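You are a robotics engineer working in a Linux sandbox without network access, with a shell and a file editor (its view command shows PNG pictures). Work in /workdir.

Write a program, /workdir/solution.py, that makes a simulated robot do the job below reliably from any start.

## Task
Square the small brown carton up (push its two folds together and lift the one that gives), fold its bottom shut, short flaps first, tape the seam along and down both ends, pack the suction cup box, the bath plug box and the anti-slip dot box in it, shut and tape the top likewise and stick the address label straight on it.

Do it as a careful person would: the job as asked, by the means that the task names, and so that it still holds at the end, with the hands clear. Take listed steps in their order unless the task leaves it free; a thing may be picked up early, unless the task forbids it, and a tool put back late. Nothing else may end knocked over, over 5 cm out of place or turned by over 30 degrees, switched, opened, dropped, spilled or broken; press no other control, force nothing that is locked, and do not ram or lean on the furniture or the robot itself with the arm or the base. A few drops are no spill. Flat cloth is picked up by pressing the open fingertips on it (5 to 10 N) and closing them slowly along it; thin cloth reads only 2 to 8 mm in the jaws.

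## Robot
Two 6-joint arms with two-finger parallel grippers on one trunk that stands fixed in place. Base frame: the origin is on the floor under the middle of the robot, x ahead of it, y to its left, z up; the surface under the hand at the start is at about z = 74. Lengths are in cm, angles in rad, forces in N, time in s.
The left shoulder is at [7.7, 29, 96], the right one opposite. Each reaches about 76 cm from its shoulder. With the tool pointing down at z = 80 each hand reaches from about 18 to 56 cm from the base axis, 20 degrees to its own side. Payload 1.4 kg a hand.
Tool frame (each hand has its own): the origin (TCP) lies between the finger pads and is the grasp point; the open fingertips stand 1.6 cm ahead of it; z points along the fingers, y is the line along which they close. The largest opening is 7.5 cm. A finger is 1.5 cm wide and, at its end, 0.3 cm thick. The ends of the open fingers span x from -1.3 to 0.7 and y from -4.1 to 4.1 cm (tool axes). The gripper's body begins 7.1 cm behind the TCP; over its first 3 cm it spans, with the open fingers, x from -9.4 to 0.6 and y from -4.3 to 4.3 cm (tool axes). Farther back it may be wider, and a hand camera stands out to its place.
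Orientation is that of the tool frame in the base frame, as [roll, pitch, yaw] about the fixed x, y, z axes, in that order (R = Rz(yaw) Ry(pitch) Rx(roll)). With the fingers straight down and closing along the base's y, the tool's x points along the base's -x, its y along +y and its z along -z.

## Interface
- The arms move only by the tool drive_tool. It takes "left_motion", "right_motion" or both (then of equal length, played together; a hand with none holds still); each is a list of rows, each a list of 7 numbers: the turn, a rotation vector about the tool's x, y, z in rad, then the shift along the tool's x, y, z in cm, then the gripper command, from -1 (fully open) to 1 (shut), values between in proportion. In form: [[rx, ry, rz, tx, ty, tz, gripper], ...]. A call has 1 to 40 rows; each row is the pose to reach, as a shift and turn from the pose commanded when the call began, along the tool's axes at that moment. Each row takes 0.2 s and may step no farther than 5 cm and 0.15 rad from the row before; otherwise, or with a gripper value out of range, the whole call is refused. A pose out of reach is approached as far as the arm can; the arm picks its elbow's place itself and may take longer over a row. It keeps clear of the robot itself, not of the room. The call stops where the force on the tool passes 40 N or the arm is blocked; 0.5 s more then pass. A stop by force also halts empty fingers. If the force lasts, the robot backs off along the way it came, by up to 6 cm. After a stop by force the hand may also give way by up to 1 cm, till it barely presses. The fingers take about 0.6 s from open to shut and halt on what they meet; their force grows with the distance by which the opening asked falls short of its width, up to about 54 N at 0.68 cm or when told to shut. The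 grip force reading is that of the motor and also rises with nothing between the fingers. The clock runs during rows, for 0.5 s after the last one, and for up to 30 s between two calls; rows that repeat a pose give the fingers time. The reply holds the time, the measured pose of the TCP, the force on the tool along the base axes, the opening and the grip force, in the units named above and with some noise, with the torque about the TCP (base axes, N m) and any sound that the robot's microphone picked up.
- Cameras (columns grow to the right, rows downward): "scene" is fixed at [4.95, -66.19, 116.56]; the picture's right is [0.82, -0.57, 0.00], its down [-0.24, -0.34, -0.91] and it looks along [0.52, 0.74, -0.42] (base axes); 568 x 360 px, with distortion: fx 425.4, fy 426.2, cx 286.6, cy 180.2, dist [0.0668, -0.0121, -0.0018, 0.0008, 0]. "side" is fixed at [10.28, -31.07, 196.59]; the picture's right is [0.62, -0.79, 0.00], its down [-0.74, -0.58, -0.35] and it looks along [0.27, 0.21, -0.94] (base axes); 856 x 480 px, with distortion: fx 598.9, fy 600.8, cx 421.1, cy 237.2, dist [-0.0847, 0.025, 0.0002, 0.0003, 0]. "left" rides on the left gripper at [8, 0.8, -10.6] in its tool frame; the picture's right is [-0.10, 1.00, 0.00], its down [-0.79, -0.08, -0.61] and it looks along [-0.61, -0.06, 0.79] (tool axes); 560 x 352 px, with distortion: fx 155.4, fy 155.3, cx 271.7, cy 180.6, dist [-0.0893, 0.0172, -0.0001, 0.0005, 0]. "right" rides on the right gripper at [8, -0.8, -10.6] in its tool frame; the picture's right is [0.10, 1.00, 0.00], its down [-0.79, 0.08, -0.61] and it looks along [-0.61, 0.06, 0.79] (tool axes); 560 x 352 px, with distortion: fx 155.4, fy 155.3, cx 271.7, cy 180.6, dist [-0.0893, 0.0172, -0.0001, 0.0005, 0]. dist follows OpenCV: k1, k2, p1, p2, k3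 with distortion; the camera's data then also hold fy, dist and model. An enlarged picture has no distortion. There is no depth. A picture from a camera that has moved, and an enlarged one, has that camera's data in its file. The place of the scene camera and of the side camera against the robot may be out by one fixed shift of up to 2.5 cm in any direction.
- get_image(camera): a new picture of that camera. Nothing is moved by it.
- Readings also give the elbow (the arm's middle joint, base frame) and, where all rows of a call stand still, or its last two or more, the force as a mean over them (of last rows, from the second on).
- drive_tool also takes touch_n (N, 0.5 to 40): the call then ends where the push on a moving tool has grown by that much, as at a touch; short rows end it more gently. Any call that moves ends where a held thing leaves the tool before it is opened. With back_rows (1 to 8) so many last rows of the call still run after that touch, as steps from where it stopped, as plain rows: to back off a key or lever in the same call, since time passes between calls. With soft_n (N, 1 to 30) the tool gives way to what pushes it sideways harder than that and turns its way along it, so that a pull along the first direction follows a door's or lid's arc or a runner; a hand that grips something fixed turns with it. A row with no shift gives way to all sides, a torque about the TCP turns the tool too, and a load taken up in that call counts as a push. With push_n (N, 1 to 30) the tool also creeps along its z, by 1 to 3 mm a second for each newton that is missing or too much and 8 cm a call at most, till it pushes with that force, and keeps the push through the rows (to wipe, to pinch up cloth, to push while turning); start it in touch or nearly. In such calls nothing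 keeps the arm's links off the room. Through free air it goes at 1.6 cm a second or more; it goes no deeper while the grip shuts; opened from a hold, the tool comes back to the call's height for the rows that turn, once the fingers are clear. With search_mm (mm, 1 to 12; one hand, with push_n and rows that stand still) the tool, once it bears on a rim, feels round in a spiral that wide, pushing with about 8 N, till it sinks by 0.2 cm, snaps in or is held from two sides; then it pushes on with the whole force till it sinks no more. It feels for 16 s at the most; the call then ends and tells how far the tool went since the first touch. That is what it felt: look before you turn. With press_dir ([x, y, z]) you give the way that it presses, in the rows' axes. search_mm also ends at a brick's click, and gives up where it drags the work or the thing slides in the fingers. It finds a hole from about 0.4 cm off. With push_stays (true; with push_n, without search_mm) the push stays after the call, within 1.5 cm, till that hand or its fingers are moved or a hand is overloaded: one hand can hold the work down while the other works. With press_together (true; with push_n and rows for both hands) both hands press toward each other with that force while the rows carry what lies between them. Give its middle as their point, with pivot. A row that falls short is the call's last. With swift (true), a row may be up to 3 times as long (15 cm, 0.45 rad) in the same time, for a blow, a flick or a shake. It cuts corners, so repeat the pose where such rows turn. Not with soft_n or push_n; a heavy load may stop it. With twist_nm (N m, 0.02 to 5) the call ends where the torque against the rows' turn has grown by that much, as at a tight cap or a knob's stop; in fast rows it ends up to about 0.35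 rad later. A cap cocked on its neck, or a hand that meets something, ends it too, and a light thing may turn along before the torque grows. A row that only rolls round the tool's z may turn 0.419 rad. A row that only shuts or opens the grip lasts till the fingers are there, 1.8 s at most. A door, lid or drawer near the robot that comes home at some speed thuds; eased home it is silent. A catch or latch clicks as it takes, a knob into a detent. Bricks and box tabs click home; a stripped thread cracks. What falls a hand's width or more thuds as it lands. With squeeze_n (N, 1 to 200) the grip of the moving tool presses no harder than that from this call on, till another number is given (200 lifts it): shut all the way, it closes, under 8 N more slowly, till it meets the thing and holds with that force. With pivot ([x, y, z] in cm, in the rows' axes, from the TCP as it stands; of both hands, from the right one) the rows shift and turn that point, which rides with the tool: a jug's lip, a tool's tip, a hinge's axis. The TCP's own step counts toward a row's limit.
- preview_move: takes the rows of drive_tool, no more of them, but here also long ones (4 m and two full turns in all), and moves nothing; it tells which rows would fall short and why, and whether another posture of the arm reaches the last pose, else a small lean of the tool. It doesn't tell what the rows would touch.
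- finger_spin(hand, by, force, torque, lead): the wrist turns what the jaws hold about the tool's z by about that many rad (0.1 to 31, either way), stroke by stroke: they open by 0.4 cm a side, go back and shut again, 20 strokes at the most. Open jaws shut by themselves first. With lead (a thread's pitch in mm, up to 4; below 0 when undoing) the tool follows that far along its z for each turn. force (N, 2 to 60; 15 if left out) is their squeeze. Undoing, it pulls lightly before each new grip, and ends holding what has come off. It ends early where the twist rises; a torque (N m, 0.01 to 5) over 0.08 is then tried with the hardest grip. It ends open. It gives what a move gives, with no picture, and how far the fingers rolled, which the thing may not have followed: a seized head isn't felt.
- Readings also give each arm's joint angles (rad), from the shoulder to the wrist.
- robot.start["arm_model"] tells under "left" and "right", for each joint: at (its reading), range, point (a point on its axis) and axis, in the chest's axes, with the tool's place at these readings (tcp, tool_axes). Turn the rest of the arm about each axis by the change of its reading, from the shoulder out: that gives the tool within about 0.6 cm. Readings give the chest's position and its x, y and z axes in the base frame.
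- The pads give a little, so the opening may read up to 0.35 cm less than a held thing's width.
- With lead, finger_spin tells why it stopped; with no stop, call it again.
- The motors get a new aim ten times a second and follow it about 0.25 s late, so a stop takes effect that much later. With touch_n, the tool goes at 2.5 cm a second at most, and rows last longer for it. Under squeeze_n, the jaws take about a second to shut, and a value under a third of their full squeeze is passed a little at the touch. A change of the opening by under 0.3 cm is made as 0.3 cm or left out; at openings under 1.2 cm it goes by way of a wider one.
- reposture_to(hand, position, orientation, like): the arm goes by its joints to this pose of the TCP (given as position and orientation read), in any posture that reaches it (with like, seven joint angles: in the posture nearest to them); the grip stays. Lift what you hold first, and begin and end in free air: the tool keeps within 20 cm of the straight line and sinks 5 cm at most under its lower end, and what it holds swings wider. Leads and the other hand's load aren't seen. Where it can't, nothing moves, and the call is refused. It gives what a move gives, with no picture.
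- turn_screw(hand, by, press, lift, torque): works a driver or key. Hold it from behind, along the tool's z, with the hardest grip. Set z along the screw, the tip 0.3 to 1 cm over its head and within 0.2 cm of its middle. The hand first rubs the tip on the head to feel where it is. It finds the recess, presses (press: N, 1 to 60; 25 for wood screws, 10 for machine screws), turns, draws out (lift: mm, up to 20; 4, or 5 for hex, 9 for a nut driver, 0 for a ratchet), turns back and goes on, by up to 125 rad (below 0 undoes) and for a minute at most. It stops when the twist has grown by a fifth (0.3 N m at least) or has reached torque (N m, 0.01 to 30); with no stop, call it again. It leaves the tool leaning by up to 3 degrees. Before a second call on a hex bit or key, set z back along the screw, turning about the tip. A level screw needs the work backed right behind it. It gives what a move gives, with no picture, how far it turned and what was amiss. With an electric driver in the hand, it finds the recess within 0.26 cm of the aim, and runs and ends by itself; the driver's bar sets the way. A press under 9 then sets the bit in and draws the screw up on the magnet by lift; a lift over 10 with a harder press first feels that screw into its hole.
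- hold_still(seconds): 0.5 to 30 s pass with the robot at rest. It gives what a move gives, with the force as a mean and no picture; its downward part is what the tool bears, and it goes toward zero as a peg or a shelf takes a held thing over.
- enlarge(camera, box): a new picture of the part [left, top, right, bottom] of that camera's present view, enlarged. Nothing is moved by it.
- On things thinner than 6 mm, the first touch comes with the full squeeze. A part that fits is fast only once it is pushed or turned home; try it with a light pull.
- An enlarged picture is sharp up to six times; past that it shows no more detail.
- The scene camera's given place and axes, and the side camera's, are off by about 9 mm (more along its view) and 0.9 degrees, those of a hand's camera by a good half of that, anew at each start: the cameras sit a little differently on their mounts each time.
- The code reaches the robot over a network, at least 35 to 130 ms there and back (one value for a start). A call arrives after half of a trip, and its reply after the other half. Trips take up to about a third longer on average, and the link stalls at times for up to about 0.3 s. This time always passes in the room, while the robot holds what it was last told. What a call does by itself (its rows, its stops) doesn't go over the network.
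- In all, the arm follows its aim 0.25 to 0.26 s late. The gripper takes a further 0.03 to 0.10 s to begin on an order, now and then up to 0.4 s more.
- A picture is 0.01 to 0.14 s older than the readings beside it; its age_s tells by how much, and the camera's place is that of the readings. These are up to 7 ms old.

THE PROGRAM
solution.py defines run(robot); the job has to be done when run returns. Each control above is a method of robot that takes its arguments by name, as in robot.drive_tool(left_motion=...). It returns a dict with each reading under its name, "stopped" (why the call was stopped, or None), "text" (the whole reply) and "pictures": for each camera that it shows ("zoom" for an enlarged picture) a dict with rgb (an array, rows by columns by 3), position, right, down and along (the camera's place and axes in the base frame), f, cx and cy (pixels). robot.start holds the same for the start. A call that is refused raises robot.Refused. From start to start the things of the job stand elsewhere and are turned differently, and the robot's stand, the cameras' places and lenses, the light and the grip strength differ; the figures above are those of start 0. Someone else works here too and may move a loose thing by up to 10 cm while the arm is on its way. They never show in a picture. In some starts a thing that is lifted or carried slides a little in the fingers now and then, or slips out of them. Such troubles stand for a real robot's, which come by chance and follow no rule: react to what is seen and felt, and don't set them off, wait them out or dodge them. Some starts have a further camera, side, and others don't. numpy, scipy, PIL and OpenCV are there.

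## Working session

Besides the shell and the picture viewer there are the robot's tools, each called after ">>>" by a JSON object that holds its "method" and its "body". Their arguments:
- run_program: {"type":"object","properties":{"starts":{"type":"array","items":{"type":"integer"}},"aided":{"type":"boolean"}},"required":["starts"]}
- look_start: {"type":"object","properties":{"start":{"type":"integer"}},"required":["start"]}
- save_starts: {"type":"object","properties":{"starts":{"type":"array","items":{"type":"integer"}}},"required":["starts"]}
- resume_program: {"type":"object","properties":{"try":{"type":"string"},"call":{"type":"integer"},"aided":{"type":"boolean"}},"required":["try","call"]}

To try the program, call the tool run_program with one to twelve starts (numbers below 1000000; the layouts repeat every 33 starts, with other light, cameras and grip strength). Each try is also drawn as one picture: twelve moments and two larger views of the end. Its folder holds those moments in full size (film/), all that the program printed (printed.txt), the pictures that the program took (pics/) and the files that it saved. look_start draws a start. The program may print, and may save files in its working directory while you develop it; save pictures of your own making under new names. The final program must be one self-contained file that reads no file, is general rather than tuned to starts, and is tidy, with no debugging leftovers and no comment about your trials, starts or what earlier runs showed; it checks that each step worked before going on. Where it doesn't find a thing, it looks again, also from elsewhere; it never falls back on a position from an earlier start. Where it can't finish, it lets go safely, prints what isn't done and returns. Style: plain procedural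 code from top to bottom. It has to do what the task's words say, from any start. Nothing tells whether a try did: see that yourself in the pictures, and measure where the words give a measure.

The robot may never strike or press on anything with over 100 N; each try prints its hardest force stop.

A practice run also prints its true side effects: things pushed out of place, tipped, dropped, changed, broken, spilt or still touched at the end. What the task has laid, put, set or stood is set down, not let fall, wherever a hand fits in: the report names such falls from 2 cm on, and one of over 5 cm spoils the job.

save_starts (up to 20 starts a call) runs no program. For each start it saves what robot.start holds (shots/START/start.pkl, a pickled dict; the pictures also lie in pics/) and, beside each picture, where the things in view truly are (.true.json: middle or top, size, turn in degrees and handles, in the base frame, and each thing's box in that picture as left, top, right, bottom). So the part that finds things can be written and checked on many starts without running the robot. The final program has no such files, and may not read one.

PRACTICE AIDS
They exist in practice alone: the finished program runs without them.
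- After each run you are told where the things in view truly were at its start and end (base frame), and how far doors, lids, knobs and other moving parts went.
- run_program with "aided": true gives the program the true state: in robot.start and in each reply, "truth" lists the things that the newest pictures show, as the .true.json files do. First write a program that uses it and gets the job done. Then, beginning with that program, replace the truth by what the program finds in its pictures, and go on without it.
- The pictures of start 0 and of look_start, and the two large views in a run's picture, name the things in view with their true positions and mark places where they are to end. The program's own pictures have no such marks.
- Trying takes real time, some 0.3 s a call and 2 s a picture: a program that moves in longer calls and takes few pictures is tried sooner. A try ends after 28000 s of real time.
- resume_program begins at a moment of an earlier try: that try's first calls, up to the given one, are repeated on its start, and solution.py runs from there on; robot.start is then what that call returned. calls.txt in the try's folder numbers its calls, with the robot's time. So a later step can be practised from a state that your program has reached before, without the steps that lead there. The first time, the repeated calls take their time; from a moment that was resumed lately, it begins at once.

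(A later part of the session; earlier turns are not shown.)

```bash
cd /workdir && ls && wc -l src/*.py && cat src/00_base.py
```

```text
a.py
b.py
c.py
calib.py
dev.py
dry.py
ds.py
dump.py
ed.py
exp
f.py
fitk.py
k1.py
k10.py
k11.py
k12.py
k13.py
k14.py
k15.py
k16.py
k17.py
k18.py
k19.py
k1b.py
k2.py
k20.py
k21.py
k22.py
k3.py
k4.py
k5.py
k6.py
k7.py
k8.py
k9.py
l.py
lab.py
lay.py
lk.py
m.py
old
pics
plan.py
q.py
r.py
rg.py
runs
see.py
shots
solution.py
src
start0
sweep13.txt
top.py
v
vis.py
   324 src/00_base.py
   122 src/10_carton.py
   201 src/20_clear.py
   321 src/30_sight.py
   216 src/35_survey.py
   149 src/37_hold.py
   174 src/38_square.py
   152 src/40_fold.py
   196 src/50_turn.py
   230 src/60_tape.py
    99 src/65_pack.py
   124 src/70_label.py
   132 src/80_job.py
     4 src/99_main.py
  2444 total
"""Erect, tape, pack, shut and label a small carton with two arms."""
import math
import re
from itertools import product

import cv2
import numpy as np
from scipy.optimize import least_squares
from scipy.spatial.transform import Rotation

HANDS = ("left", "right")
OPEN, SHUT = -1.0, 1.0
UP = np.array([0.0, 0.0, 1.0])
S = {}  # all that is known about the robot and the room in this run


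class Failed(Exception):
    """A step could not be done."""


# ---------------------------------------------------------------- geometry

def vec(*values):
    return np.array(values, float)


def unit(v):
    v = np.asarray(v, float)
    return v / np.linalg.norm(v)


def cross(a, b):
    return np.array([a[1] * b[2] - a[2] * b[1], a[2] * b[0] - a[0] * b[2], a[0] * b[1] - a[1] * b[0]])


def wrap(angle, period=360.0):
    return (angle + period / 2) % period - period / 2


def turn(axis, degrees):
    """Rotation matrix about an axis."""
    return cv2.Rodrigues(unit(axis) * math.radians(degrees))[0]


def rotvec(R):
    return Rotation.from_matrix(R).as_rotvec()


def frame(R=None, p=(0, 0, 0)):
    T = np.eye(4)
    if R is not None:
        T[:3, :3] = R
    T[:3, 3] = p
    return T


def inv(T):
    return frame(T[:3, :3].T, -T[:3, :3].T @ T[:3, 3])


def at(T, points):
    return np.asarray(points, float) @ T[:3, :3].T + T[:3, 3]


def shifted(T, by):
    return frame(T[:3, :3], T[:3, 3] + by)


def turned(T, point, axis, degrees):
    R = turn(axis, degrees)
    return frame(R @ T[:3, :3], point + R @ (T[:3, 3] - point))


def blend(A, B, t):
    R = A[:3, :3] @ cv2.Rodrigues(rotvec(A[:3, :3].T @ B[:3, :3]) * t)[0]
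    return frame(R, A[:3, 3] + t * (B[:3, 3] - A[:3, 3]))


def apart(A, B):
    """Distance in cm and angle in rad between two poses."""
    c = (np.trace(A[:3, :3].T @ B[:3, :3]) - 1) / 2
    return np.linalg.norm(A[:3, 3] - B[:3, 3]), math.acos(min(1.0, max(-1.0, c)))


def tool(point, z, x, local=(0, 0, 0)):
    """Tool pose with the fingers along z, its x axis toward x and the tool's point `local` at `point`."""
    z = unit(z)
    x = unit(np.asarray(x, float) - z * (z @ np.asarray(x, float)))
    R = np.column_stack([x, cross(z, x), z])
    return frame(R, np.asarray(point, float) - R @ np.asarray(local, float))


# ---------------------------------------------------------------- the arms

ARM_BASE = {"left": vec(6, 30, 96), "right": vec(6, -30, 96)}
UPPER_ARM, FOREARM, WRIST_LINK, TILT_MOTOR = 26.4, 25.23, 7.4, 9.5
WRIST = vec(-4.4, 0, -16.63)
TIP = vec(0, 0, 1.6)
AS_READ = np.zeros(9)
STIFFNESS = vec(76, 76, 80, 12.5, 10.3, 10)  # N m a rad
JOINT_PLAY = np.radians([0.22, 0.7, 0.7, 0.6, 0.5, 0.45])  # by so much a joint trails its command
JOINT_LOW = vec(-2.55, -1.536, 0.035, -1.536, -1.536, -2.059)
JOINT_HIGH = vec(2.55, 2.059, 3.054, 1.536, 1.536, 2.059)


def joints(hand, T, skew=None):
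    """Joint readings (heading, shoulder, elbow, pitch, side tilt, roll) for a tool pose, or None.

    An arm's skew is what its joints truly stand at beyond their readings, and the shift of its base."""
    skew = S["skew"][hand] if skew is None else skew
    w = T[:3, :3] @ WRIST + T[:3, 3] - ARM_BASE[hand] - skew[6:]
    heading = math.atan2(w[1], w[0])
    out = vec(math.cos(heading), math.sin(heading), 0)
    side = vec(-out[1], out[0], 0)
    z = T[:3, 2]
    tilt = math.asin(min(1.0, max(-1.0, z @ side)))
    slope = math.atan2(z[2], z @ out)
    r = w @ out - 2.0 - WRIST_LINK * math.cos(slope)
    h = w[2] - WRIST_LINK * math.sin(slope)
    d = math.hypot(r, h)
    c = (d * d - UPPER_ARM ** 2 - FOREARM ** 2) / (2 * UPPER_ARM * FOREARM)
    if abs(c) > 1:
        return None
    bend = math.acos(c)
    rise = math.atan2(h, r) + math.atan2(FOREARM * math.sin(bend), UPPER_ARM + FOREARM * math.cos(bend))
    shoulder = math.pi / 2 - rise
    elbow = 1.811 - shoulder - (rise - bend)
    pitch = wrap(math.pi / 2 - shoulder - elbow - slope, 2 * math.pi)
    x0 = out * math.sin(slope) - UP * math.cos(slope)
    roll = math.atan2(T[:3, 0] @ cross(z, x0), T[:3, 0] @ x0)
    return vec(heading, shoulder, elbow, pitch, tilt, roll) - skew[:6]


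def reached(hand, T):
    q = joints(hand, T)
    if q is None:
        raise Failed("a pose is out of the %s arm's reach" % hand)
    return q


def arm_chain(hand, q, skew=None):
    """Tool pose and the points shoulder, elbow, pitch joint, wrist and end of the tilt motor for joint readings."""
    skew = S["skew"][hand] if skew is None else skew
    q = q + skew[:6]
    out = vec(math.cos(q[0]), math.sin(q[0]), 0)
    side = vec(-out[1], out[0], 0)
    slopes = (math.pi / 2 - q[1], 1.811 - q[1] - q[2], math.pi / 2 - q[1] - q[2] - q[3])
    points = [ARM_BASE[hand] + skew[6:] + 2.0 * out]
    for length, slope in zip((UPPER_ARM, FOREARM, WRIST_LINK), slopes):
        d = out * math.cos(slope) + UP * math.sin(slope)
        points.append(points[-1] + length * d)
    z = d * math.cos(q[4]) + side * math.sin(q[4])
    x0 = out * math.sin(slope) - UP * math.cos(slope)
    return tool(points[-1], z, x0 * math.cos(q[5]) + cross(z, x0) * math.sin(q[5]), WRIST), points + [points[-1] - TILT_MOTOR * x0]


def slack(hand, T):
    """How far, in rad, the arm stays from its limits at a tool pose; negative when out of reach."""
    q = joints(hand, T)
    if q is None:
        return -1.0
    return float(min((q - JOINT_LOW).min(), (JOINT_HIGH - q).min(), q[2] - 0.45, 2.9 - q[2]))


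def bearing(hand, T, force, point=TIP, torque=(0, 0, 0)):
    """The pose to command so that the soft arm stands at T while its `point` pushes with `force` (N)."""
    q, load = joints(hand, T), np.zeros(6)
    if q is None:
        return T
    for i in range(6):
        U = arm_chain(hand, q + 1e-4 * np.eye(6)[i])[0]
        spin = U[:3, :3] @ T[:3, :3].T
        load[i] = (at(U, point) - at(T, point)) @ force / 1e-2 + vec(spin[2, 1], spin[0, 2], spin[1, 0]) @ torque / 1e-4
    return arm_chain(hand, np.clip(q + load / STIFFNESS, JOINT_LOW + 0.01, JOINT_HIGH - 0.01))[0]


def note(reply):
    """Keep the readings of a reply."""
    for hand in HANDS:
        if hand + "_position" in reply:
            R = Rotation.from_euler("xyz", reply[hand + "_orientation"]).as_matrix()
            S["read"][hand] = frame(R, reply[hand + "_position"])
            q = joints(hand, S["read"][hand], AS_READ)
            S["pose"][hand] = S["read"][hand] if q is None else arm_chain(hand, q)[0]
            S["force"][hand] = np.array(reply[hand + "_ft_force"], float)
            S["gap"][hand] = float(reply[hand + "_finger_gap"])
    S["heard"] += re.findall(r"\w+", " ".join(re.findall("heard: (.*)", reply.get("text", ""))))
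    return reply


def skew_for(hand, offsets, shift):
    """The skew for joint offsets in degrees; with no further shift the readings hold in the middle of the arm's work."""
    work = tool((38, ARM_BASE[hand][1] * 2 / 3, 80), -UP, (-1, 0, 0))
    skew = np.r_[np.radians(offsets), 0, 0, 0]
    skew[6:] = work[:3, 3] - arm_chain(hand, joints(hand, work, AS_READ), skew)[0][:3, 3] + shift
    return skew


def set_skew(hand, skew):
    for kept in (S["pose"], S["aim"]):
        kept[hand] = arm_chain(hand, reached(hand, kept[hand]), skew)[0]
    S["skew"][hand] = skew


def gap_command(cm):
    return 1.0 - 2.0 * min(max(cm, 0.0), 7.5) / 7.5


def line(A, B, cm=2.5, rad=0.11, least=1):
    """Poses from A (left out) to B in even steps."""
    d, a = apart(A, B)
    n = max(least, math.ceil(d / cm - 1e-6), math.ceil(a / rad - 1e-6))
    return [blend(A, B, (i + 1) / n) for i in range(n)]


def through(start, poses, cm=2.5, rad=0.11):
    path = []
    for T in poses:
        path += line(path[-1] if path else start, T, cm, rad)
    return path


def ahead_of_friction(hand, path):
    """The poses to command for a path: each joint is led by as much as its friction makes it trail."""
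    sent, last = [], joints(hand, S["aim"][hand])
    for T in path:
        q = joints(hand, T)
        if q is not None and last is not None:
            S["lead"][hand] = np.clip(S["lead"][hand] + 4 * (q - last) / JOINT_PLAY, -1, 1)
            T = arm_chain(hand, np.clip(q + S["lead"][hand] * S["play"][hand], JOINT_LOW + 0.005, JOINT_HIGH - 0.005), AS_READ)[0]
        sent.append(T)
        last = q
    return sent


def drive(robot, paths, grips=None, **options):
    """Play lists of tool poses, one a row, given in the base frame for one hand or both."""
    S["grip"].update(grips or {})
    S["views"].clear()
    count = max(len(p) for p in paths.values())
    rows = {hand: [S["sent"][hand]] for hand in paths}
    for poses in zip(*[ahead_of_friction(hand, path + path[-1:] * (count - len(path))) for hand, path in paths.items()]):
        parts = max(len(line(rows[hand][-1], T, 4.9, 0.148)) for hand, T in zip(paths, poses))
        for hand, T in zip(paths, poses):
            rows[hand] += line(rows[hand][-1], T, 4.9, 0.148, parts)
    first = 1
    while first < len(rows[hand]):
        motions = {}
        for hand in paths:
            steps = [inv(S["sent"][hand]) @ T for T in rows[hand][first:first + 40]]
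            motions[hand + "_motion"] = [[float(v) for v in (*rotvec(D[:3, :3]), *D[:3, 3], S["grip"][hand])] for D in steps]
        reply = note(robot.drive_tool(**motions, **options))
        cut_short = reply["stopped"] or "out of reach" in reply["text"]
        for hand in paths:
            S["aim"][hand] = S["pose"][hand].copy() if cut_short else paths[hand][-1]
            S["sent"][hand] = S["read"][hand].copy() if cut_short else rows[hand][:first + 40][-1]
            S["lead"][hand] *= not cut_short
        slipped = re.search(r"row (\d+) \((\w+) hand\): the held thing left", reply["text"])
        if slipped and slipped[2] in S["held"]:
            raise Failed("the %s slipped from the fingers" % S["held"][slipped[2]]["name"])
        if slipped:
            first = min(first + int(slipped[1]), len(rows[hand]) - 1)
            parts = max(len(line(S["sent"][hand], rows[hand][first], 2.0, 0.1)) for hand in paths)
            rows = {hand: [None] + line(S["sent"][hand], rows[hand][first], 2.0, 0.1, parts) + rows[hand][first + 1:] for hand in paths}
            first = 1
        elif cut_short:
            break
        else:
            first += 40
    return reply


def move(robot, hand, *poses, cm=2.5, rad=0.11, grip=None, **options):
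    path = through(S["aim"][hand], poses, cm, rad)
    return drive(robot, {hand: path}, None if grip is None else {hand: grip}, **options)


def move_both(robot, left, right, cm=2.5, rad=0.11, **options):
    """Take both hands through their lists of poses in step."""
    paths = {hand: [S["aim"][hand]] for hand in HANDS}
    for goals in zip(left, right):
        count = max(len(line(paths[hand][-1], T, cm, rad)) for hand, T in zip(HANDS, goals))
        for hand, T in zip(HANDS, goals):
            paths[hand] += line(paths[hand][-1], T, cm, rad, count)
    return drive(robot, {hand: path[1:] for hand, path in paths.items()}, **options)


def settle(robot, hand, T, within=0.2):
    """Bring a hand to a pose nearby, and make up for what its readings say it falls short."""
    aim = T
    for _ in range(3):
        move(robot, hand, aim, cm=1.5)
        miss = T[:3, 3] - S["pose"][hand][:3, 3]
        if np.abs(miss).max() < within:
            break
        aim = shifted(aim, np.clip(0.7 * miss, -0.5, 0.5))


def set_grip(robot, hand, value, rows=3, **options):
    return drive(robot, {hand: [S["aim"][hand]] * rows}, {hand: value}, **options)


def wait(robot, seconds):
    note(robot.hold_still(seconds=seconds))


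def joint_path(hand, A, B, cm=4.0, rad=0.14):
    """Poses from A to B along a straight line in joint space."""
    a, b = reached(hand, A), reached(hand, B)
    n = 1
    while True:
        path = [arm_chain(hand, a + (b - a) * (i + 1) / n)[0] for i in range(n)]
        steps = np.array([apart(P, Q) for P, Q in zip([A] + path, path)])
        worst = max(steps[:, 0].max() / cm, steps[:, 1].max() / rad)
        if worst <= 1:
            return path
        n = max(n + 1, int(n * worst))


def begin(robot):
    S.clear()
    S.update(read={}, pose={}, force={}, gap={}, load={}, held={}, things={}, cameras={}, views={}, heard=[], grip=dict.fromkeys(HANDS, OPEN), skew=dict.fromkeys(HANDS, AS_READ))
    note(robot.start)
    S.update(aim=dict(S["pose"]), sent=dict(S["read"]), lead={hand: np.zeros(6) for hand in HANDS}, play=dict.fromkeys(HANDS, JOINT_PLAY))
```

```bash
cd /workdir && cat src/65_pack.py && cat src/37_hold.py
```

```text
# ---------------------------------------------------------------- packing
# The short flaps swing deep into the carton's ends, so the highest box is pushed to the middle of the near wall, the others go along the far one.

PACKING = {  # how far across and along the carton a box lies, the hand's tilt toward the arm, and the grip's place and lean along the box
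    "bath plug box": (4.2, 7.0, 20, -3.0, 19), "suction cup box": (-1.2, 0.3, 5, 0.3, 4), "anti-slip dot box": (3.9, -4.4, 18, 4.5, 7)}


def packing_grip(name, sign):
    return box_grip(name, sign, *PACKING[name][3:], 0)


def stowing(C, hand, name, way):
    """A box's foot on its way in: over the carton, inside it, over its place and there."""
    (across, along, tilt, _, _), out = PACKING[name], np.sign(C[:3, 0] @ (C[:3, 3] - ARM_BASE[hand]))
    raised = GOODS[name][1][1] / 2 * sin(abs(tilt))
    steps = ((0, 0.7 * along, 19, 0), (0, 0.75 * along, 7, 0), (across, along, 4.8 - 3 * raised, tilt), (across, along, raised + 0.2, tilt))
    return [C @ frame(turn((0, -out, 0), tilt) @ turn(UP, 90 * way), (out * x, way * y, z + 1.5 * CARD - HIGH / 2)) for x, y, z, tilt in steps]


def plan_stowing(C):
    """The room to spare for the hand that reaches best into the carton, that hand, and the end that its camera is to face."""
    far, near, options = fixtures(), packed(carton_blocks(C, 90)), []
    for hand, way in product(HANDS, (1, -1)):
        poses = [F @ packing_grip(name, 1) for name in PACKING for F in stowing(C, hand, name, way)]
        spare = min(margin(hand, T, far) for T in poses)
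        options.append((min([spare] + [margin(hand, T, far, near, 5.0, FINGERS) + 1 for T in poses if spare > 0]), hand, way))
    return max(options)


def packing_hold(hand, name, place, far):
    """The room to spare for taking a box from a place into the carton, and the way round that gives it."""
    return max((grip_room(hand, name, place, packing_grip(name, sign), far), sign) for sign in (1, -1))


def in_carton(name):
    return (np.abs(at(inv(carton()[0]), on_table(numbers_of(name))[:3, 3])[:2]) < (WIDE / 2, LONG / 2)).all()


def lower_box(robot, hand, poses):
    """Take a held box down to the carton's floor; gives the way back."""
    for _ in range(3):
        look(robot, "carton", free=[other(hand)])
        see_grip(robot, hand)
        *way_in, place = poses()
        move(robot, hand, *way_in, cm=1.5)
        settle(robot, hand, way_in[-1], 0.3)
        sag = S["aim"][hand][:3, 3] - way_in[-1][:3, 3]
        move(robot, hand, shifted(place, sag), bearing(hand, shifted(place, sag), -UP * 3), cm=1.0)
        log("  lowered", (S["pose"][hand] - place)[:3, 3]); boxes_state(robot)  #DEV
        if S["pose"][hand][2, 3] < place[2, 3] + 1.2:
            move(robot, hand, shifted(place, sag))
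            return [shifted(place, sag + UP * 4)] + way_in[1::-1]
        move(robot, hand, *way_in[::-1], cm=1.5)
    raise Failed("the box does not reach the carton's floor")


def nudge_box(robot, hand, name, way):
    """Push the box that was just let go against the near wall with the shut fingers."""
    C, (_, wide, high) = carton()[0], GOODS[name][1]
    T, out = stowing(C, hand, name, way)[-1] @ packing_grip(name, 1), C[:3, 0] * np.sign(C[:3, 0] @ (C[:3, 3] - ARM_BASE[hand]))

    def tips(across, height):
        return tip_at(C[:3, 3] + out * across + C[:3, 1] * 0.8 * way + UP * (high + height + 1.5 * CARD - HIGH / 2), T[:3, :3])

    behind = (at(S["pose"][hand], TIP) - C[:3, 3]) @ out + wide / 2 + 1.3
    move(robot, hand, tips(0, 2), cm=1)
    settle(robot, hand, tips(behind, 1.5), 0.3)
    move(robot, hand, shifted(S["aim"][hand], -UP * 3.3), tips(wide + 0.4 - WIDE / 2, -1.8), cm=0.8)
    boxes_state(robot)  #DEV
    move(robot, hand, tips(0, -1), tips(0, 3), cm=1.5)


def pack_box(robot, name):
    look(robot, name, free=() if in_carton(name) else HANDS)
    if not in_carton(name):
        make_workable(robot, PACKING_NEEDS)
        (_, hand, way), far = plan_stowing(carton()[0]), room(name)
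        if packing_hold(hand, name, numbers_of(name), far)[0] < 0.5:
            pass_box(robot, name, lambda place: max(0, packing_hold(hand, name, place, far)[0] - 1))
        sign = packing_hold(hand, name, numbers_of(name), far)[1]
        take(robot, hand, name, packing_grip(name, sign))

        def poses():
            return [F @ frame(turn(UP, 90 - 90 * sign)) @ grip_of(hand) for F in stowing(carton()[0], hand, name, way)]

        make_way(robot, hand, *poses())
        travel(robot, hand, poses()[0])
        way_out = lower_box(robot, hand, poses)
        release(robot, hand, GOODS[name][1][1] + 0.8)
        move(robot, hand, way_out[0], cm=1)
        set_grip(robot, hand, SHUT)
        if PACKING[name][0] < 0:
            nudge_box(robot, hand, name, way)
        move(robot, hand, *way_out[1:], cm=2)
        look(robot, name, free=())
        if not in_carton(name):
            raise Failed("the %s is not in the carton" % name)
    del S["things"][name]
    snap(robot, "in", cams=HANDS); boxes_state(robot)  #DEV
# ---------------------------------------------------------------- picking up and setting down
# A grip is the tool's pose in the frame of a thing's foot.


def handling(name):
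    """A thing's width between the fingers, the squeeze for it, its weight and its outline as balls in the frame of its foot."""
    if name == "gun":
        return HANDLE_WIDE, 200, GUN_WEIGHT, GUN_BALLS
    long, wide, high = GOODS[name][1]
    return wide, 12, 0.4, np.array([(x * (long - high) / 2, y * (wide - high) / 2, high / 2, 0.6 * high) for x in (-1, -0.5, 0, 0.5, 1) for y in (-1, 1)])


def outline(name, F):
    B = handling(name)[3]
    return np.column_stack([at(F, B[:, :3]), B[:, 3]])


def opening(name):
    return min(7.5, handling(name)[0] + 4)


def grip_room(hand, name, place, grip, far):
    """The room to spare for taking a thing from a place or setting it down there."""
    T = on_table(place) @ grip
    if slack(hand, T) < 0:
        return -9.0
    return min(2.0, *[margin(hand, pose, far, None, opening(name)) for pose in (shifted(T, UP), shifted(T, -T[:3, 2] * 5), shifted(T, UP * 5))])


def carrying(hand, F, force=(0, 0, 0), point=(0, 0, 0)):
    """The pose to command so that a held thing's foot stands at F and a point of it pushes with a force."""
    T, lift = F @ grip_of(hand), UP * handling(S["held"][hand]["name"])[2]
    return bearing(hand, T, force + lift, at(inv(T) @ F, point), cross(F[:3, :3] @ (CENTRE_OF_WEIGHT - point), lift) / 100)


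def take(robot, hand, name, grip):
    """Pick a thing up."""
    (width, squeeze, _, _), T = handling(name), on_table(numbers_of(name)) @ grip
    make_way(robot, hand, T)
    travel(robot, hand, shifted(T, -T[:3, 2] * 5), gap_command(opening(name)))
    confirm(robot, name)
    F = on_table(numbers_of(name))
    move(robot, hand, F @ grip @ frame(None, (0, 0, -4)))
    settle(robot, hand, F @ grip)
    set_grip(robot, hand, SHUT, 6, squeeze_n=squeeze)
    state(robot, "gripped", [hand])  #DEV
    if abs(S["gap"][hand] - width) > 0.8:
        set_grip(robot, hand, gap_command(opening(name)), squeeze_n=200)
        raise Failed("the fingers missed the %s" % name)
    grip = frame(grip[:3, :3], at(inv(F), S["pose"][hand][:3, 3]) * vec(1, 0, 1) + grip[:3, 3] * vec(0, 1, 0))
    S["held"][hand] = dict(S["things"].pop(name), name=name, grip=grip)
    S["load"][hand] = outline(name, inv(grip))
    move(robot, hand, carrying(hand, F), carrying(hand, shifted(F, UP * 4)))


def lost(hand):
    return S["gap"][hand] < handling(S["held"][hand]["name"])[0] - 1


def grip_of(hand):
    if lost(hand):
        raise Failed("the %s slipped from the fingers" % S["held"][hand]["name"])
    return S["held"][hand]["grip"]


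def see_grip(robot, hand):
    """See how a held thing sits in the fingers."""
    held, load = S["held"][hand], S["load"].pop(hand)
    views = [snapshot(robot, camera) for camera in S["cameras"] if camera != other(hand)]
    views = [dict(view, hidden=arms_in(view)) for view in views]
    S["load"][hand] = load
    T, parts = S["pose"][hand], [(inv(grip_of(hand)) @ inv(on_table(np.zeros(3))) @ P, half, kind) for P, half, kind in held["shape"](np.zeros(3))]
    guesses = [(1 - abs(rise) / 40, np.r_[0, 0, 0, T[2, :3] * rise]) for rise in ((0, -1.5, 1.5, -3) if held["name"] == "gun" else (0,))]
    best_fit(views, "in hand", lambda numbers: [(T @ nudge(numbers) @ P, half, kind) for P, half, kind in parts], guesses, (0.7, 4, 0.7, 0.7, 0.05, 0.7))
    keep_look(robot, "in hand", views, hand)  #DEV
    seen = S["things"].pop("in hand")
    if seen["share"] > 0.4:
        held["grip"] = held["grip"] @ inv(nudge(seen["numbers"]))


def release(robot, hand, gap):
    """Open the fingers; what they held counts as lying on the table under them."""
    held = S["held"].pop(hand)
    F = S["pose"][hand] @ inv(held["grip"])
    add_thing(held["name"], held["shape"], (*F[:2, 3], yaw_of(F[:3, 0])))
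    del S["load"][hand]
    set_grip(robot, hand, gap_command(gap), squeeze_n=200)


def set_down(robot, hand, place):
    make_way(robot, hand, on_table(place) @ grip_of(hand))
    travel(robot, hand, carrying(hand, on_table(place, 4)))
    move(robot, hand, carrying(hand, on_table(place, 0.5)), on_table(place) @ grip_of(hand), cm=1.2)
    release(robot, hand, opening(S["held"][hand]["name"]))
    move(robot, hand, S["aim"][hand] @ frame(None, (0, 0, -5)))


def shift(robot, name, grips, places):
    """Move a thing to the best of some places, which come with a liking each; grips come with a hand and a liking each."""
    far, best = room(name), (-9.0,)
    places = sorted(places, key=lambda pair: -pair[1])[:400]
    for hand, grip, bonus in sorted(grips, key=lambda option: -option[2]):
        start = grip_room(hand, name, numbers_of(name), grip, far)
        for place, liking in places:
            if start > 0 and start + liking + bonus > best[0]:
                spare = min(start, grip_room(hand, name, place, grip, far))
                if spare > 0 and spare + liking + bonus > best[0]:
                    best = spare + liking + bonus, hand, grip, place
                    S["dev"] = "spare %.1f bonus %.1f" % (spare, bonus)  #DEV
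    if len(best) == 1:
        raise Failed("the %s is out of reach" % name)
    _, hand, grip, place = best
    log("! shift", name, hand, S["dev"], numbers_of(name).round(), place.round())  #DEV
    take(robot, hand, name, grip)
    set_down(robot, hand, place)
    look(robot, name)


def box_grip(name, sign, along, lean, tilt):
    """Tool pose across a box."""
    height = GOODS[name][1][2] - 0.2 - abs(lean) / 90
    return frame(turn((1, 0, 0), tilt), (sign * along, 0, height)) @ tool((0, 0, 0), (sign * sin(lean), 0, -cos(lean)), (sign, 0, 0))


def pass_box(robot, name, liking):
    """Move a box to the free place that a function likes best; where that gives nothing, the box must not lie."""
    far, places = room(name, "table"), []
    for x, y in product(range(14, 66, 3), range(-58, 60, 3)):
        for place in [vec(x, y, yaw) for yaw in range(0, 180, 30) if over_table((x, y, 0)) > 4.5]:
            worth = distances(outline(name, on_table(place)), far).min() > 2 and liking(place)
            places += [(place + (0, 0, half_turn), worth) for half_turn in (0, 180) if worth]
    keys = product(HANDS, (1, -1), (0, 15, -15, 30, -30, -45, -60), (0, 15, -15, 25, -25))
    shift(robot, name, [(hand, box_grip(name, sign, 0, lean, tilt), -abs(lean) / 60 - abs(tilt) / 12) for hand, sign, lean, tilt in keys], places)


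def clear_away(robot, blocks):
    """Move the boxes out of some blocks."""
    zone = packed(blocks)

    def clearance(name, place):
        return distances(outline(name, on_table(place)), zone).min()

    def liking(name, place):
        return clearance(name, place) > 2.5 and 5 + min(clearance(name, place), 8) / 8 - np.hypot(*(place - numbers_of(name))[:2]) / 25

    for name in sorted((name for name in GOODS if name in S["things"]), key=lambda name: -clearance(name, numbers_of(name))):
        if clearance(name, numbers_of(name)) < 1:
            look(robot, name)
            pass_box(robot, name, lambda place: liking(name, place))
```

```bash
cd /workdir && cat k11.py && cat src/80_job.py && cat src/35_survey.py
```

```text
exec(open('/workdir/lab.py').read())
n,old=pickle.load(open('/workdir/runs/068_start135/ck_s7.pkl','rb')); restore_state(old)
far=fixtures()
def rep(place,name,key,way=-1):
    C=resting(place,STANDING,90); PACKING[name]=key
    bl=carton_blocks(C,90)
    F=stowing(C,'right',name,way); T=[f@packing_grip(name,1) for f in F]
    if min(slack('right',t) for t in T)<0: return 'unreach'
    w=GOODS[name][1][1]
    Ts=T[2:]+[shifted(T[-1],UP*2),shifted(T[-1],UP*4)]
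    d=[min(distances(balls('right',t,w+0.8),packed([bl[3*s],bl[3*s+2]])).min() for t in Ts) for s in SIDES]
    return 'r%.1f F%.1f N%.1f L%.1f R%.1f'%(min(margin('right',t,far) for t in T),*d)
places=[vec(42,-12,46),vec(42,-10,52),vec(42,-6,52)]
for name,keys in (("suction cup box",[(-0.8,0,7,.3,4),(-1.2,.3,5,0.3,4),(-1.2,0,5,0.3,4),(-1.5,0,5,.3,4)]),
  ("bath plug box",[(4.1,7.1,22,-3,21),(4.2,7,20,-3,19),(4.4,7,22,-3,19)]),
  ("anti-slip dot box",[(3.9,-4.4,18,4.5,7),(3.3,-4.4,12,4.5,7),(3.0,-4.4,9,4.5,7)])):
    for k in keys: print(name[:4],k,*[rep(p,name,k) for p in places],sep=' | ')
# ---------------------------------------------------------------- the job
# Each kind of work on the standing carton has a function that tells how much room there is to spare for it.

BEST_PLACE = vec(42, -8, 46)  # x, y and turn of a standing carton that both arms reach most easily


def short_flap_room(C, theta):
    return plan_short_flaps(C, theta)[0] + 0.3


def closing_room(C, theta):
    spare = taping_room(C, theta)
    return spare if spare < 0 else min(spare, plan_long_flaps(C, theta)[0] + 0.3)


def packing_room(C, _):
    return plan_stowing(C)[0]


PACKING_NEEDS = [packing_room, short_flap_room, closing_room]


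def work_places(needs):
    """The best few places for the standing carton, with a liking each that grows with the count of coming needs met."""
    theta, others, found = np.clip(carton()[1], 86, 110), fixtures("table"), []
    places = [vec(*place) for place in product(range(32, 57, 2), range(-22, 29, 2), range(4, 71, 6))]
    places.sort(key=lambda place: np.linalg.norm((place - BEST_PLACE) / vec(1, 1.5, 3)))
    for count in range(len(needs), 0, -1):
        fitting = []
        for place in places:
            if len(fitting) < 10 and over_table(place) > 8.5 and all(np.abs((place - known) / vec(1, 1, 3)).sum() > 3 for known, liking in fitting if liking > 2 * count - 1.4):
                C = resting(place, STANDING, theta)
                spare = min(1.0, (over_table(place) - 8) / 3, (carton_clearance(C, theta, others) - 1) / 2)
                for need in needs[:count][::-1]:
                    spare = min(spare, need(C, theta)) if spare > 0.1 else 0
                fitting += [(place, 2 * (count - 1 + spare))] * int(spare > 0.1)
        found += fitting
    log("! places", len(found), *["%s %.1f" % f for f in sorted(found, key=lambda pair: -pair[1])[:2]])  #DEV
    return sorted(found, key=lambda pair: -pair[1])


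def make_workable(robot, needs):
    """Stand the carton where the first of its coming needs is met, and if possible the others."""
    look(robot, "carton")
    for least in (0, -0.2, -0.3, -0.3):
        C, theta = carton()
        if C[2, 2] > 0.5 and over_table(C[:3, 3]) > 6 and needs[0](C, theta) > least:
            return
        places = work_places(needs)
        if not places:
            raise Failed("there is no place for the carton")
        (slide_carton if C[2, 2] > 0.5 and numbers_of("carton")[LONG_FLAPS].max() > 33 else carry_by_flap)(robot, places)
    raise Failed("the carton does not stand within reach")


def shut_short_flaps(robot):
    make_workable(robot, [short_flap_room, closing_room])
    fold_short_flaps(robot)


def shut_long_flaps(robot):
    make_workable(robot, [closing_room])
    fold_long_flaps(robot)


def tape(robot):
    if "right" not in S["held"]:
        make_workable(robot, [taping_room])
        fetch_gun(robot)
    tape_seam(robot)


def lay_down(robot):
    """Lay the carton on its side once its bottom is taped."""
    if not S["lower flaps"]:
        S["lower flaps"], numbers_of("carton")[THETA:] = 90, (180 - carton()[1], 0, 0, 0, 0, UPSIDE_DOWN)
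    look(robot, "carton")
    if carton()[0][2, 2] < -0.5:
        topple_carton(robot, work_places(PACKING_NEEDS))
    if carton()[0][2, 2] < -0.5:
        raise Failed("the carton fell back")


def clear_hands(robot):
    for hand in HANDS:
        free_hand(robot, hand)


def steps():
    """The job's steps: what each does, its function and that function's arguments."""
    def shutting(end):
        return [("fold the short %s flaps" % end, shut_short_flaps), ("fold the long %s flaps" % end, shut_long_flaps), ("tape the %s" % end, tape)]

    return [("find the things", survey), ("square the carton up", square_up), *shutting("bottom"), ("turn the carton over", lay_down),
            *[("pack the %s" % name, pack_box, name) for name in PACKING], *shutting("top"),
            ("put the tape gun back", return_gun), ("take the label", take_label), ("stick the label on", stick_label), ("take the hands clear", clear_hands)]


def free_hand(robot, hand):
    if hand in S["held"] and lost(hand):
        release(robot, hand, 7.5)
    withdraw(robot, hand)
    if hand in S["held"]:
        set_down(robot, hand, S["held"][hand]["numbers"])
    park(robot, hand, standing(other(hand)))


def recover(robot):
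    """Get the hands empty and clear after a step went wrong, and see how that left the carton."""
    for action in (lambda: free_hand(robot, "right"), lambda: free_hand(robot, "left"), lambda: look(robot, "carton", carton_guesses())):
        try:
            action()
        except Exception as trouble:
            print("Could not get clear: %s." % trouble)
            log("!! recover", told(trouble))  #DEV


def carry_out(robot, todo):
    """Do the steps in turn, each with a few tries; gives those that are left."""
    for done, (title, step, *arguments) in enumerate(todo):
        begin_step(robot, title)  #DEV
        for _ in range(4):
            try:
                step(robot, *arguments)
                break
            except Exception as trouble:
                print("Could not %s: %s." % (title, trouble))
                log("!! FAILED", title, told(trouble))  #DEV
                recover(robot)
        else:
            return todo[done:]
    return []
# ---------------------------------------------------------------- finding things

TABLE_SIZE = vec(55.2, 123.6)
DRAWINGS = [(22.9, y) for y in (15, 5, -5, -15)] + [(14, y) for y in (15, 5, -5)] + [(5, y) for y in (11.3, 8.7, -8.7, -11.3)]
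LOOKOUTS = (((27, 24, 104), (15, 6, -30), 0), ((31, 10, 104), (12, -14, -30), 70), ((39, 20, 104), (10, -8, -30), -70))
CAMERA, GAZE = vec(8, 0, -10.6), unit((-0.25, 0, 1))  # in the tool's frame, where the camera is and where it sees past the fingers
PLACE_SPREAD = (2, 2, 10)
MIRROR = np.diag([1.0, -1.0, 1.0, 1.0])


def top_shape(numbers):
    return [block(on_table(numbers, -0.1), (*TABLE_SIZE, 0.2), "cool grey")]


def table_shape(numbers):
    return [block(on_table(numbers, -10), (300, 300, 20))]


def walls_shape(numbers):
    """The table stands in a corner, and a door's lever stands out from the left wall."""
    return [block(on_table(numbers) @ frame(None, middle), size) for middle, size in
            (((TABLE_SIZE[0] / 2 + 11.5, 0, 0), (20, 300, 200)), ((0, TABLE_SIZE[1] / 2 + 11.5, 0), (300, 20, 200)), ((-43, 66, 28), (22, 18, 6)))]


def leaflet_face(numbers):
    return on_table(numbers) @ frame(turn((0, 1, 0), -61), (-9.65, 0, 0))


def leaflet_shape(numbers):
    return [block(leaflet_face(numbers) @ frame(None, (15.1, 0, -0.15)), (30.2, 42, 0.3), "white")]


def roll_shape(numbers):
    return ring(on_table(numbers, 2.4), 3.8, 5.4, 4.8, "brown") + [block(on_table(numbers, 2.4), (10, 10, 4.8))]


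def paper_shape(numbers):
    return [block(on_table(numbers, 1.2), (30, 14, 2.4), "card")]


def over_table(places):
    """How far places lie within the table's edges."""
    return (TABLE_SIZE / 2 - np.abs(at(inv(on_table(numbers_of("table"))), places)[..., :2])).min(axis=-1)


def carton_outline(numbers):
    """One block round the carton, up to its lowest upper flap."""
    corners = np.array([at(T, CORNERS * half) for T, half, _ in carton_shape(numbers)])
    low, high = corners.min(axis=(0, 1)), corners.max(axis=(0, 1))
    if abs(numbers[TILT] - STANDING) < 1:
        high[2] = max(corners[2::3, :, 2].max(axis=1).min(), corners[0, :, 2].max())
    return [block(frame(None, (low + high) / 2), high - low, "card")]


def best_fit(views, name, shape, guesses, spread=PLACE_SPREAD):
    """Fit a thing from each of some guesses, which come with a worth each, and keep the best."""
    tried, most = [], max(worth for worth, _ in guesses)
    for worth, numbers in guesses:
        if worth >= most - 0.35 * abs(most):
            add_thing(name, shape, numbers)
            fit(views, {name: spread}, (14, 9, 6, 4, 3))
            tried.append(dict(S["things"][name], worth=worth))
    S["things"][name] = max(tried, key=lambda thing: thing["worth"] / 2 + quality(thing))
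    return S["things"][name]


def quality(thing):
    return thing["share"] * thing["count"] / (thing["count"] + 20)


def well_seen(name):
    thing = S["things"][name]
    return thing["share"] > (0.55 if name == "carton" else 0.4) and thing["count"] > 25 and thing["doubt"][:2].max() < 0.3


def recognise(views):
    """Find all the things on the table, and with them how the cameras and the arms truly stand."""
    zero, flat = np.zeros(3), vec(0, 0, 0, 2, 0, 0, 0, 0, LYING)
    S.update({"things": {}, "lower flaps": 0})
    flat[:3] = search(views, carton_outline(flat), (42, 0), 40, range(-90, 90, 6))[0][1]
    add_thing("carton", carton_shape, flat)
    fit(views, {"carton": (3, 3, 6, 0, 0, 0, 0, 0, 0)}, (36, 26, 18, 12, 8, 5, 4), True)
    drawings = [block(leaflet_face(zero) @ frame(None, (x, y, 0)), (5.5, 6.5, 0.1), "brown") for x, y in DRAWINGS]
    best_fit(views, "leaflet", leaflet_shape, search(views, drawings, flat, 50, range(-75, 76, 3))[:1], (1, 1, 2))
    L, yaw = on_table(numbers_of("leaflet")), numbers_of("leaflet")[2]
    best_fit(views, "table", top_shape, search(views, top_shape(zero), at(L, (-17.6, 3, 0)), 2, yaw + np.arange(-4, 5))[:1], (1, 1, 3))
    table = numbers_of("table")
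    add_thing("table", table_shape, table)
    add_thing("walls", walls_shape, table)
    wanted = [("paper", paper_shape, range(0, 180, 6)), ("gun", gun_shape, range(0, 360, 6)), ("feeder", feeder_shape, range(-70, 71, 10))]
    wanted += [(name, goods_shape(name), range(0, 180, 15)) for name in GOODS] + [(name, roll_shape, [0]) for name in ("roll", "other roll")]
    for name, shape, yaws in wanted:
        best_fit(views, name, shape, search(views, shape(zero), table, 62, table[2] + np.array(yaws), room("table")))
    spreads = {name: np.r_[PLACE_SPREAD, 0 * thing["numbers"][3:]] for name, thing in S["things"].items() if thing.get("share", 0) > 0.25}
    fit(views, spreads, (20, 14, 9, 6, 4, 3, 3), True)
    for hand in HANDS:
        set_skew(hand, skew_for(hand, *np.split(S["cameras"][hand]["numbers"][6:], [6])))


def snapshot(robot, camera):
    """A camera's view since the last move."""
    if camera not in S["views"]:
        S["views"][camera] = make_view(camera, note(robot.get_image(camera=camera))["pictures"][camera])
    return S["views"][camera]


def views_of(robot, point):
    """The views of the fixed cameras and of those on the hands that face a point."""
    return [snapshot(robot, camera) for camera in S["cameras"] if camera not in HANDS or unit(at(inv(S["pose"][camera]), point) - CAMERA) @ GAZE > 0.4]


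def middle_of(name):
    """The middle of a thing and how far it reaches from there."""
    corners = np.vstack([at(T, CORNERS * half) for T, half, _ in coloured(name)])
    middle = (corners.min(axis=0) + corners.max(axis=0)) / 2
    return middle, np.linalg.norm(corners - middle, axis=1).max()


def peer(robot, hands, middle, size, liking, left_out=None):
    """Take the hand that suits best to where its camera sees round a point, along a direction that a function likes; gives that view."""
    blocks, options = room(), []
    for hand, R, distance in product(hands, leanings(60), (17 + size, 22 + 1.4 * size)):
        T = frame(R, middle - R @ (CAMERA + GAZE * distance))
        if slack(hand, T) > 0.1:
            options.append((liking(R @ GAZE) - 0.08 * np.abs(reached(hand, T) - reached(hand, S["pose"][hand])).sum() - distance / 100, hand, T))
    for _, hand, T in sorted(options, key=lambda option: -option[0]):
        clear = spare_room(balls(hand, T, 7.5), blocks, standing(other(hand))).min() > 4
        if clear and first_hit(at(T, CAMERA), middle[None], room(left_out))[1][0] > np.linalg.norm(middle - at(T, CAMERA)):
            travel(robot, hand, T)
            return [snapshot(robot, hand)]
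    return []


def new_view(robot, hands, name, views):
    """Add to the views one of a thing from a new side."""
    middle, size = middle_of(name)
    known = [unit(middle - view["T"][:3, 3]) for view in views if np.linalg.norm(middle - view["T"][:3, 3]) < 24 + 1.5 * size]
    views += peer(robot, hands, middle, size, lambda gaze: min([np.linalg.norm(gaze - way) for way in known] + [0.8]), name)


def survey(robot):
    """Look the table over from above, then its things from nearer by."""
    views = [make_view(camera, picture) for camera, picture in robot.start["pictures"].items()]
    for point, way, roll in LOOKOUTS:
        left = tool(point, way, (-1, 0, -1)) @ frame(turn(UP, roll))
        right = shifted(MIRROR @ left @ MIRROR, (0, -12, 0))
        drive(robot, {hand: joint_path(hand, S["aim"][hand], T) for hand, T in zip(HANDS, (left, right))})
        views += [snapshot(robot, camera) for camera in (HANDS if roll else S["cameras"])]
    for hand in HANDS:
        seat_camera(hand, views)
    recognise(views)
    for hand, name in (("right", "gun"), ("left", "feeder"), ("left", "carton"), ("left", "bath plug box"), ("right", "carton"), ("right", "gun")):
        new_view(robot, [hand], name, views)
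    recognise(views)
    S["gun's place"] = numbers_of("gun").copy()
    keep_look(robot, "survey", views)  #DEV


def locate(views, name, believed, reach):
    """Find a thing in the views within reach of where it is believed to be."""
    shape, plain = S["things"][name]["shape"], np.r_[0, 0, 0, believed[3:]]
    if name == "carton":
        loose = (14 if abs(believed[TILT] - STANDING) < 1 else 4) * np.r_[1, 1, believed[SHORT_FLAPS] < 80]
        pattern, yaws, spread = carton_outline(plain), range(-40, 41, 8), (*PLACE_SPREAD, 1 if S["lower flaps"] else 6, *loose, 0)
    else:
        pattern, yaws, spread = shape(plain), range(-90, 90, 15) if name in GOODS else range(-60, 61, 6), PLACE_SPREAD
    guesses = [(worth, np.r_[place, believed[3:]]) for worth, place in search(views, pattern, believed, reach, believed[2] + np.array(yaws))[:4]]
    return best_fit(views, name, shape, guesses + [(guesses[0][0], believed)], spread)


def carton_guesses():
    """Other ways in which the carton may have come to be."""
    if abs(numbers_of("carton")[TILT] - STANDING) < 1:
        flaps = [*product((0, 55), repeat=2), (90, 90)] if numbers_of("carton")[SHORT_FLAPS].min() > 80 else []
        return [carton_but(LONG_FLAPS, angles) for angles in flaps] + [carton_but(TILT, LYING)]
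    return [carton_but(THETA, theta) for theta in (2, 25, 50, 75) if not S["lower flaps"]] + [carton_but(TILT, tilt) for tilt in (STANDING, LYING, UPSIDE_DOWN)[:2 + (S["lower flaps"] > 0)]]


def look(robot, name, others=(), free=HANDS):
    """See where a thing is now, if need be from elsewhere with the free hands; it may also be as other sets of numbers say."""
    before = S["things"][name]
    views = views_of(robot, middle_of(name)[0])
    for reach in (13, 14, 20, 30, 45):
        found = [locate(views, name, numbers, reach) for numbers in (before["numbers"], *others)]
        S["things"][name] = max(found, key=lambda thing: quality(thing) + 0.03 * (thing is found[0]))
        keep_look(robot, name, views, before, found)  #DEV
        if well_seen(name):
            return
        S["things"][name] = before
        if not free:
            return
        others = carton_guesses() if name == "carton" and reach > 13 else others
        new_view(robot, [hand for hand in free if hand not in S["load"]], name, views)
    raise Failed("the %s is not to be seen" % name)


def confirm(robot, name):
    """Make sure that a thing has stayed where the hands are about to take it."""
    aims, before = dict(S["aim"]), numbers_of(name)
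    look(robot, name)
    if np.linalg.norm((numbers_of(name) - before)[PLACE] * vec(1, 1, middle_of(name)[1] / 60)) > 1.5:
        raise Failed("the %s was moved" % name)
    if any(S["aim"][hand] is not aims[hand] for hand in HANDS):
        travel_both(robot, aims, S["grip"])


def shows(robot, kind, points):
    """For each camera that can see some points, the share of them that has a colour."""
    seen = []
    for view in views_of(robot, points.mean(axis=0)):
        colours, shown = colours_at(view, project(view, points))
        shown &= first_hit(view["T"][:3, 3], points, packed([part for name in S["things"] for part in coloured(name)]))[1] > np.linalg.norm(points - view["T"][:3, 3], axis=1) - 1
        if shown.sum() > len(points) / 3:
            seen.append(likeness(colours[shown], kind).mean())
    log("  shows", kind, np.round(seen, 2))  #DEV
    return seen
```

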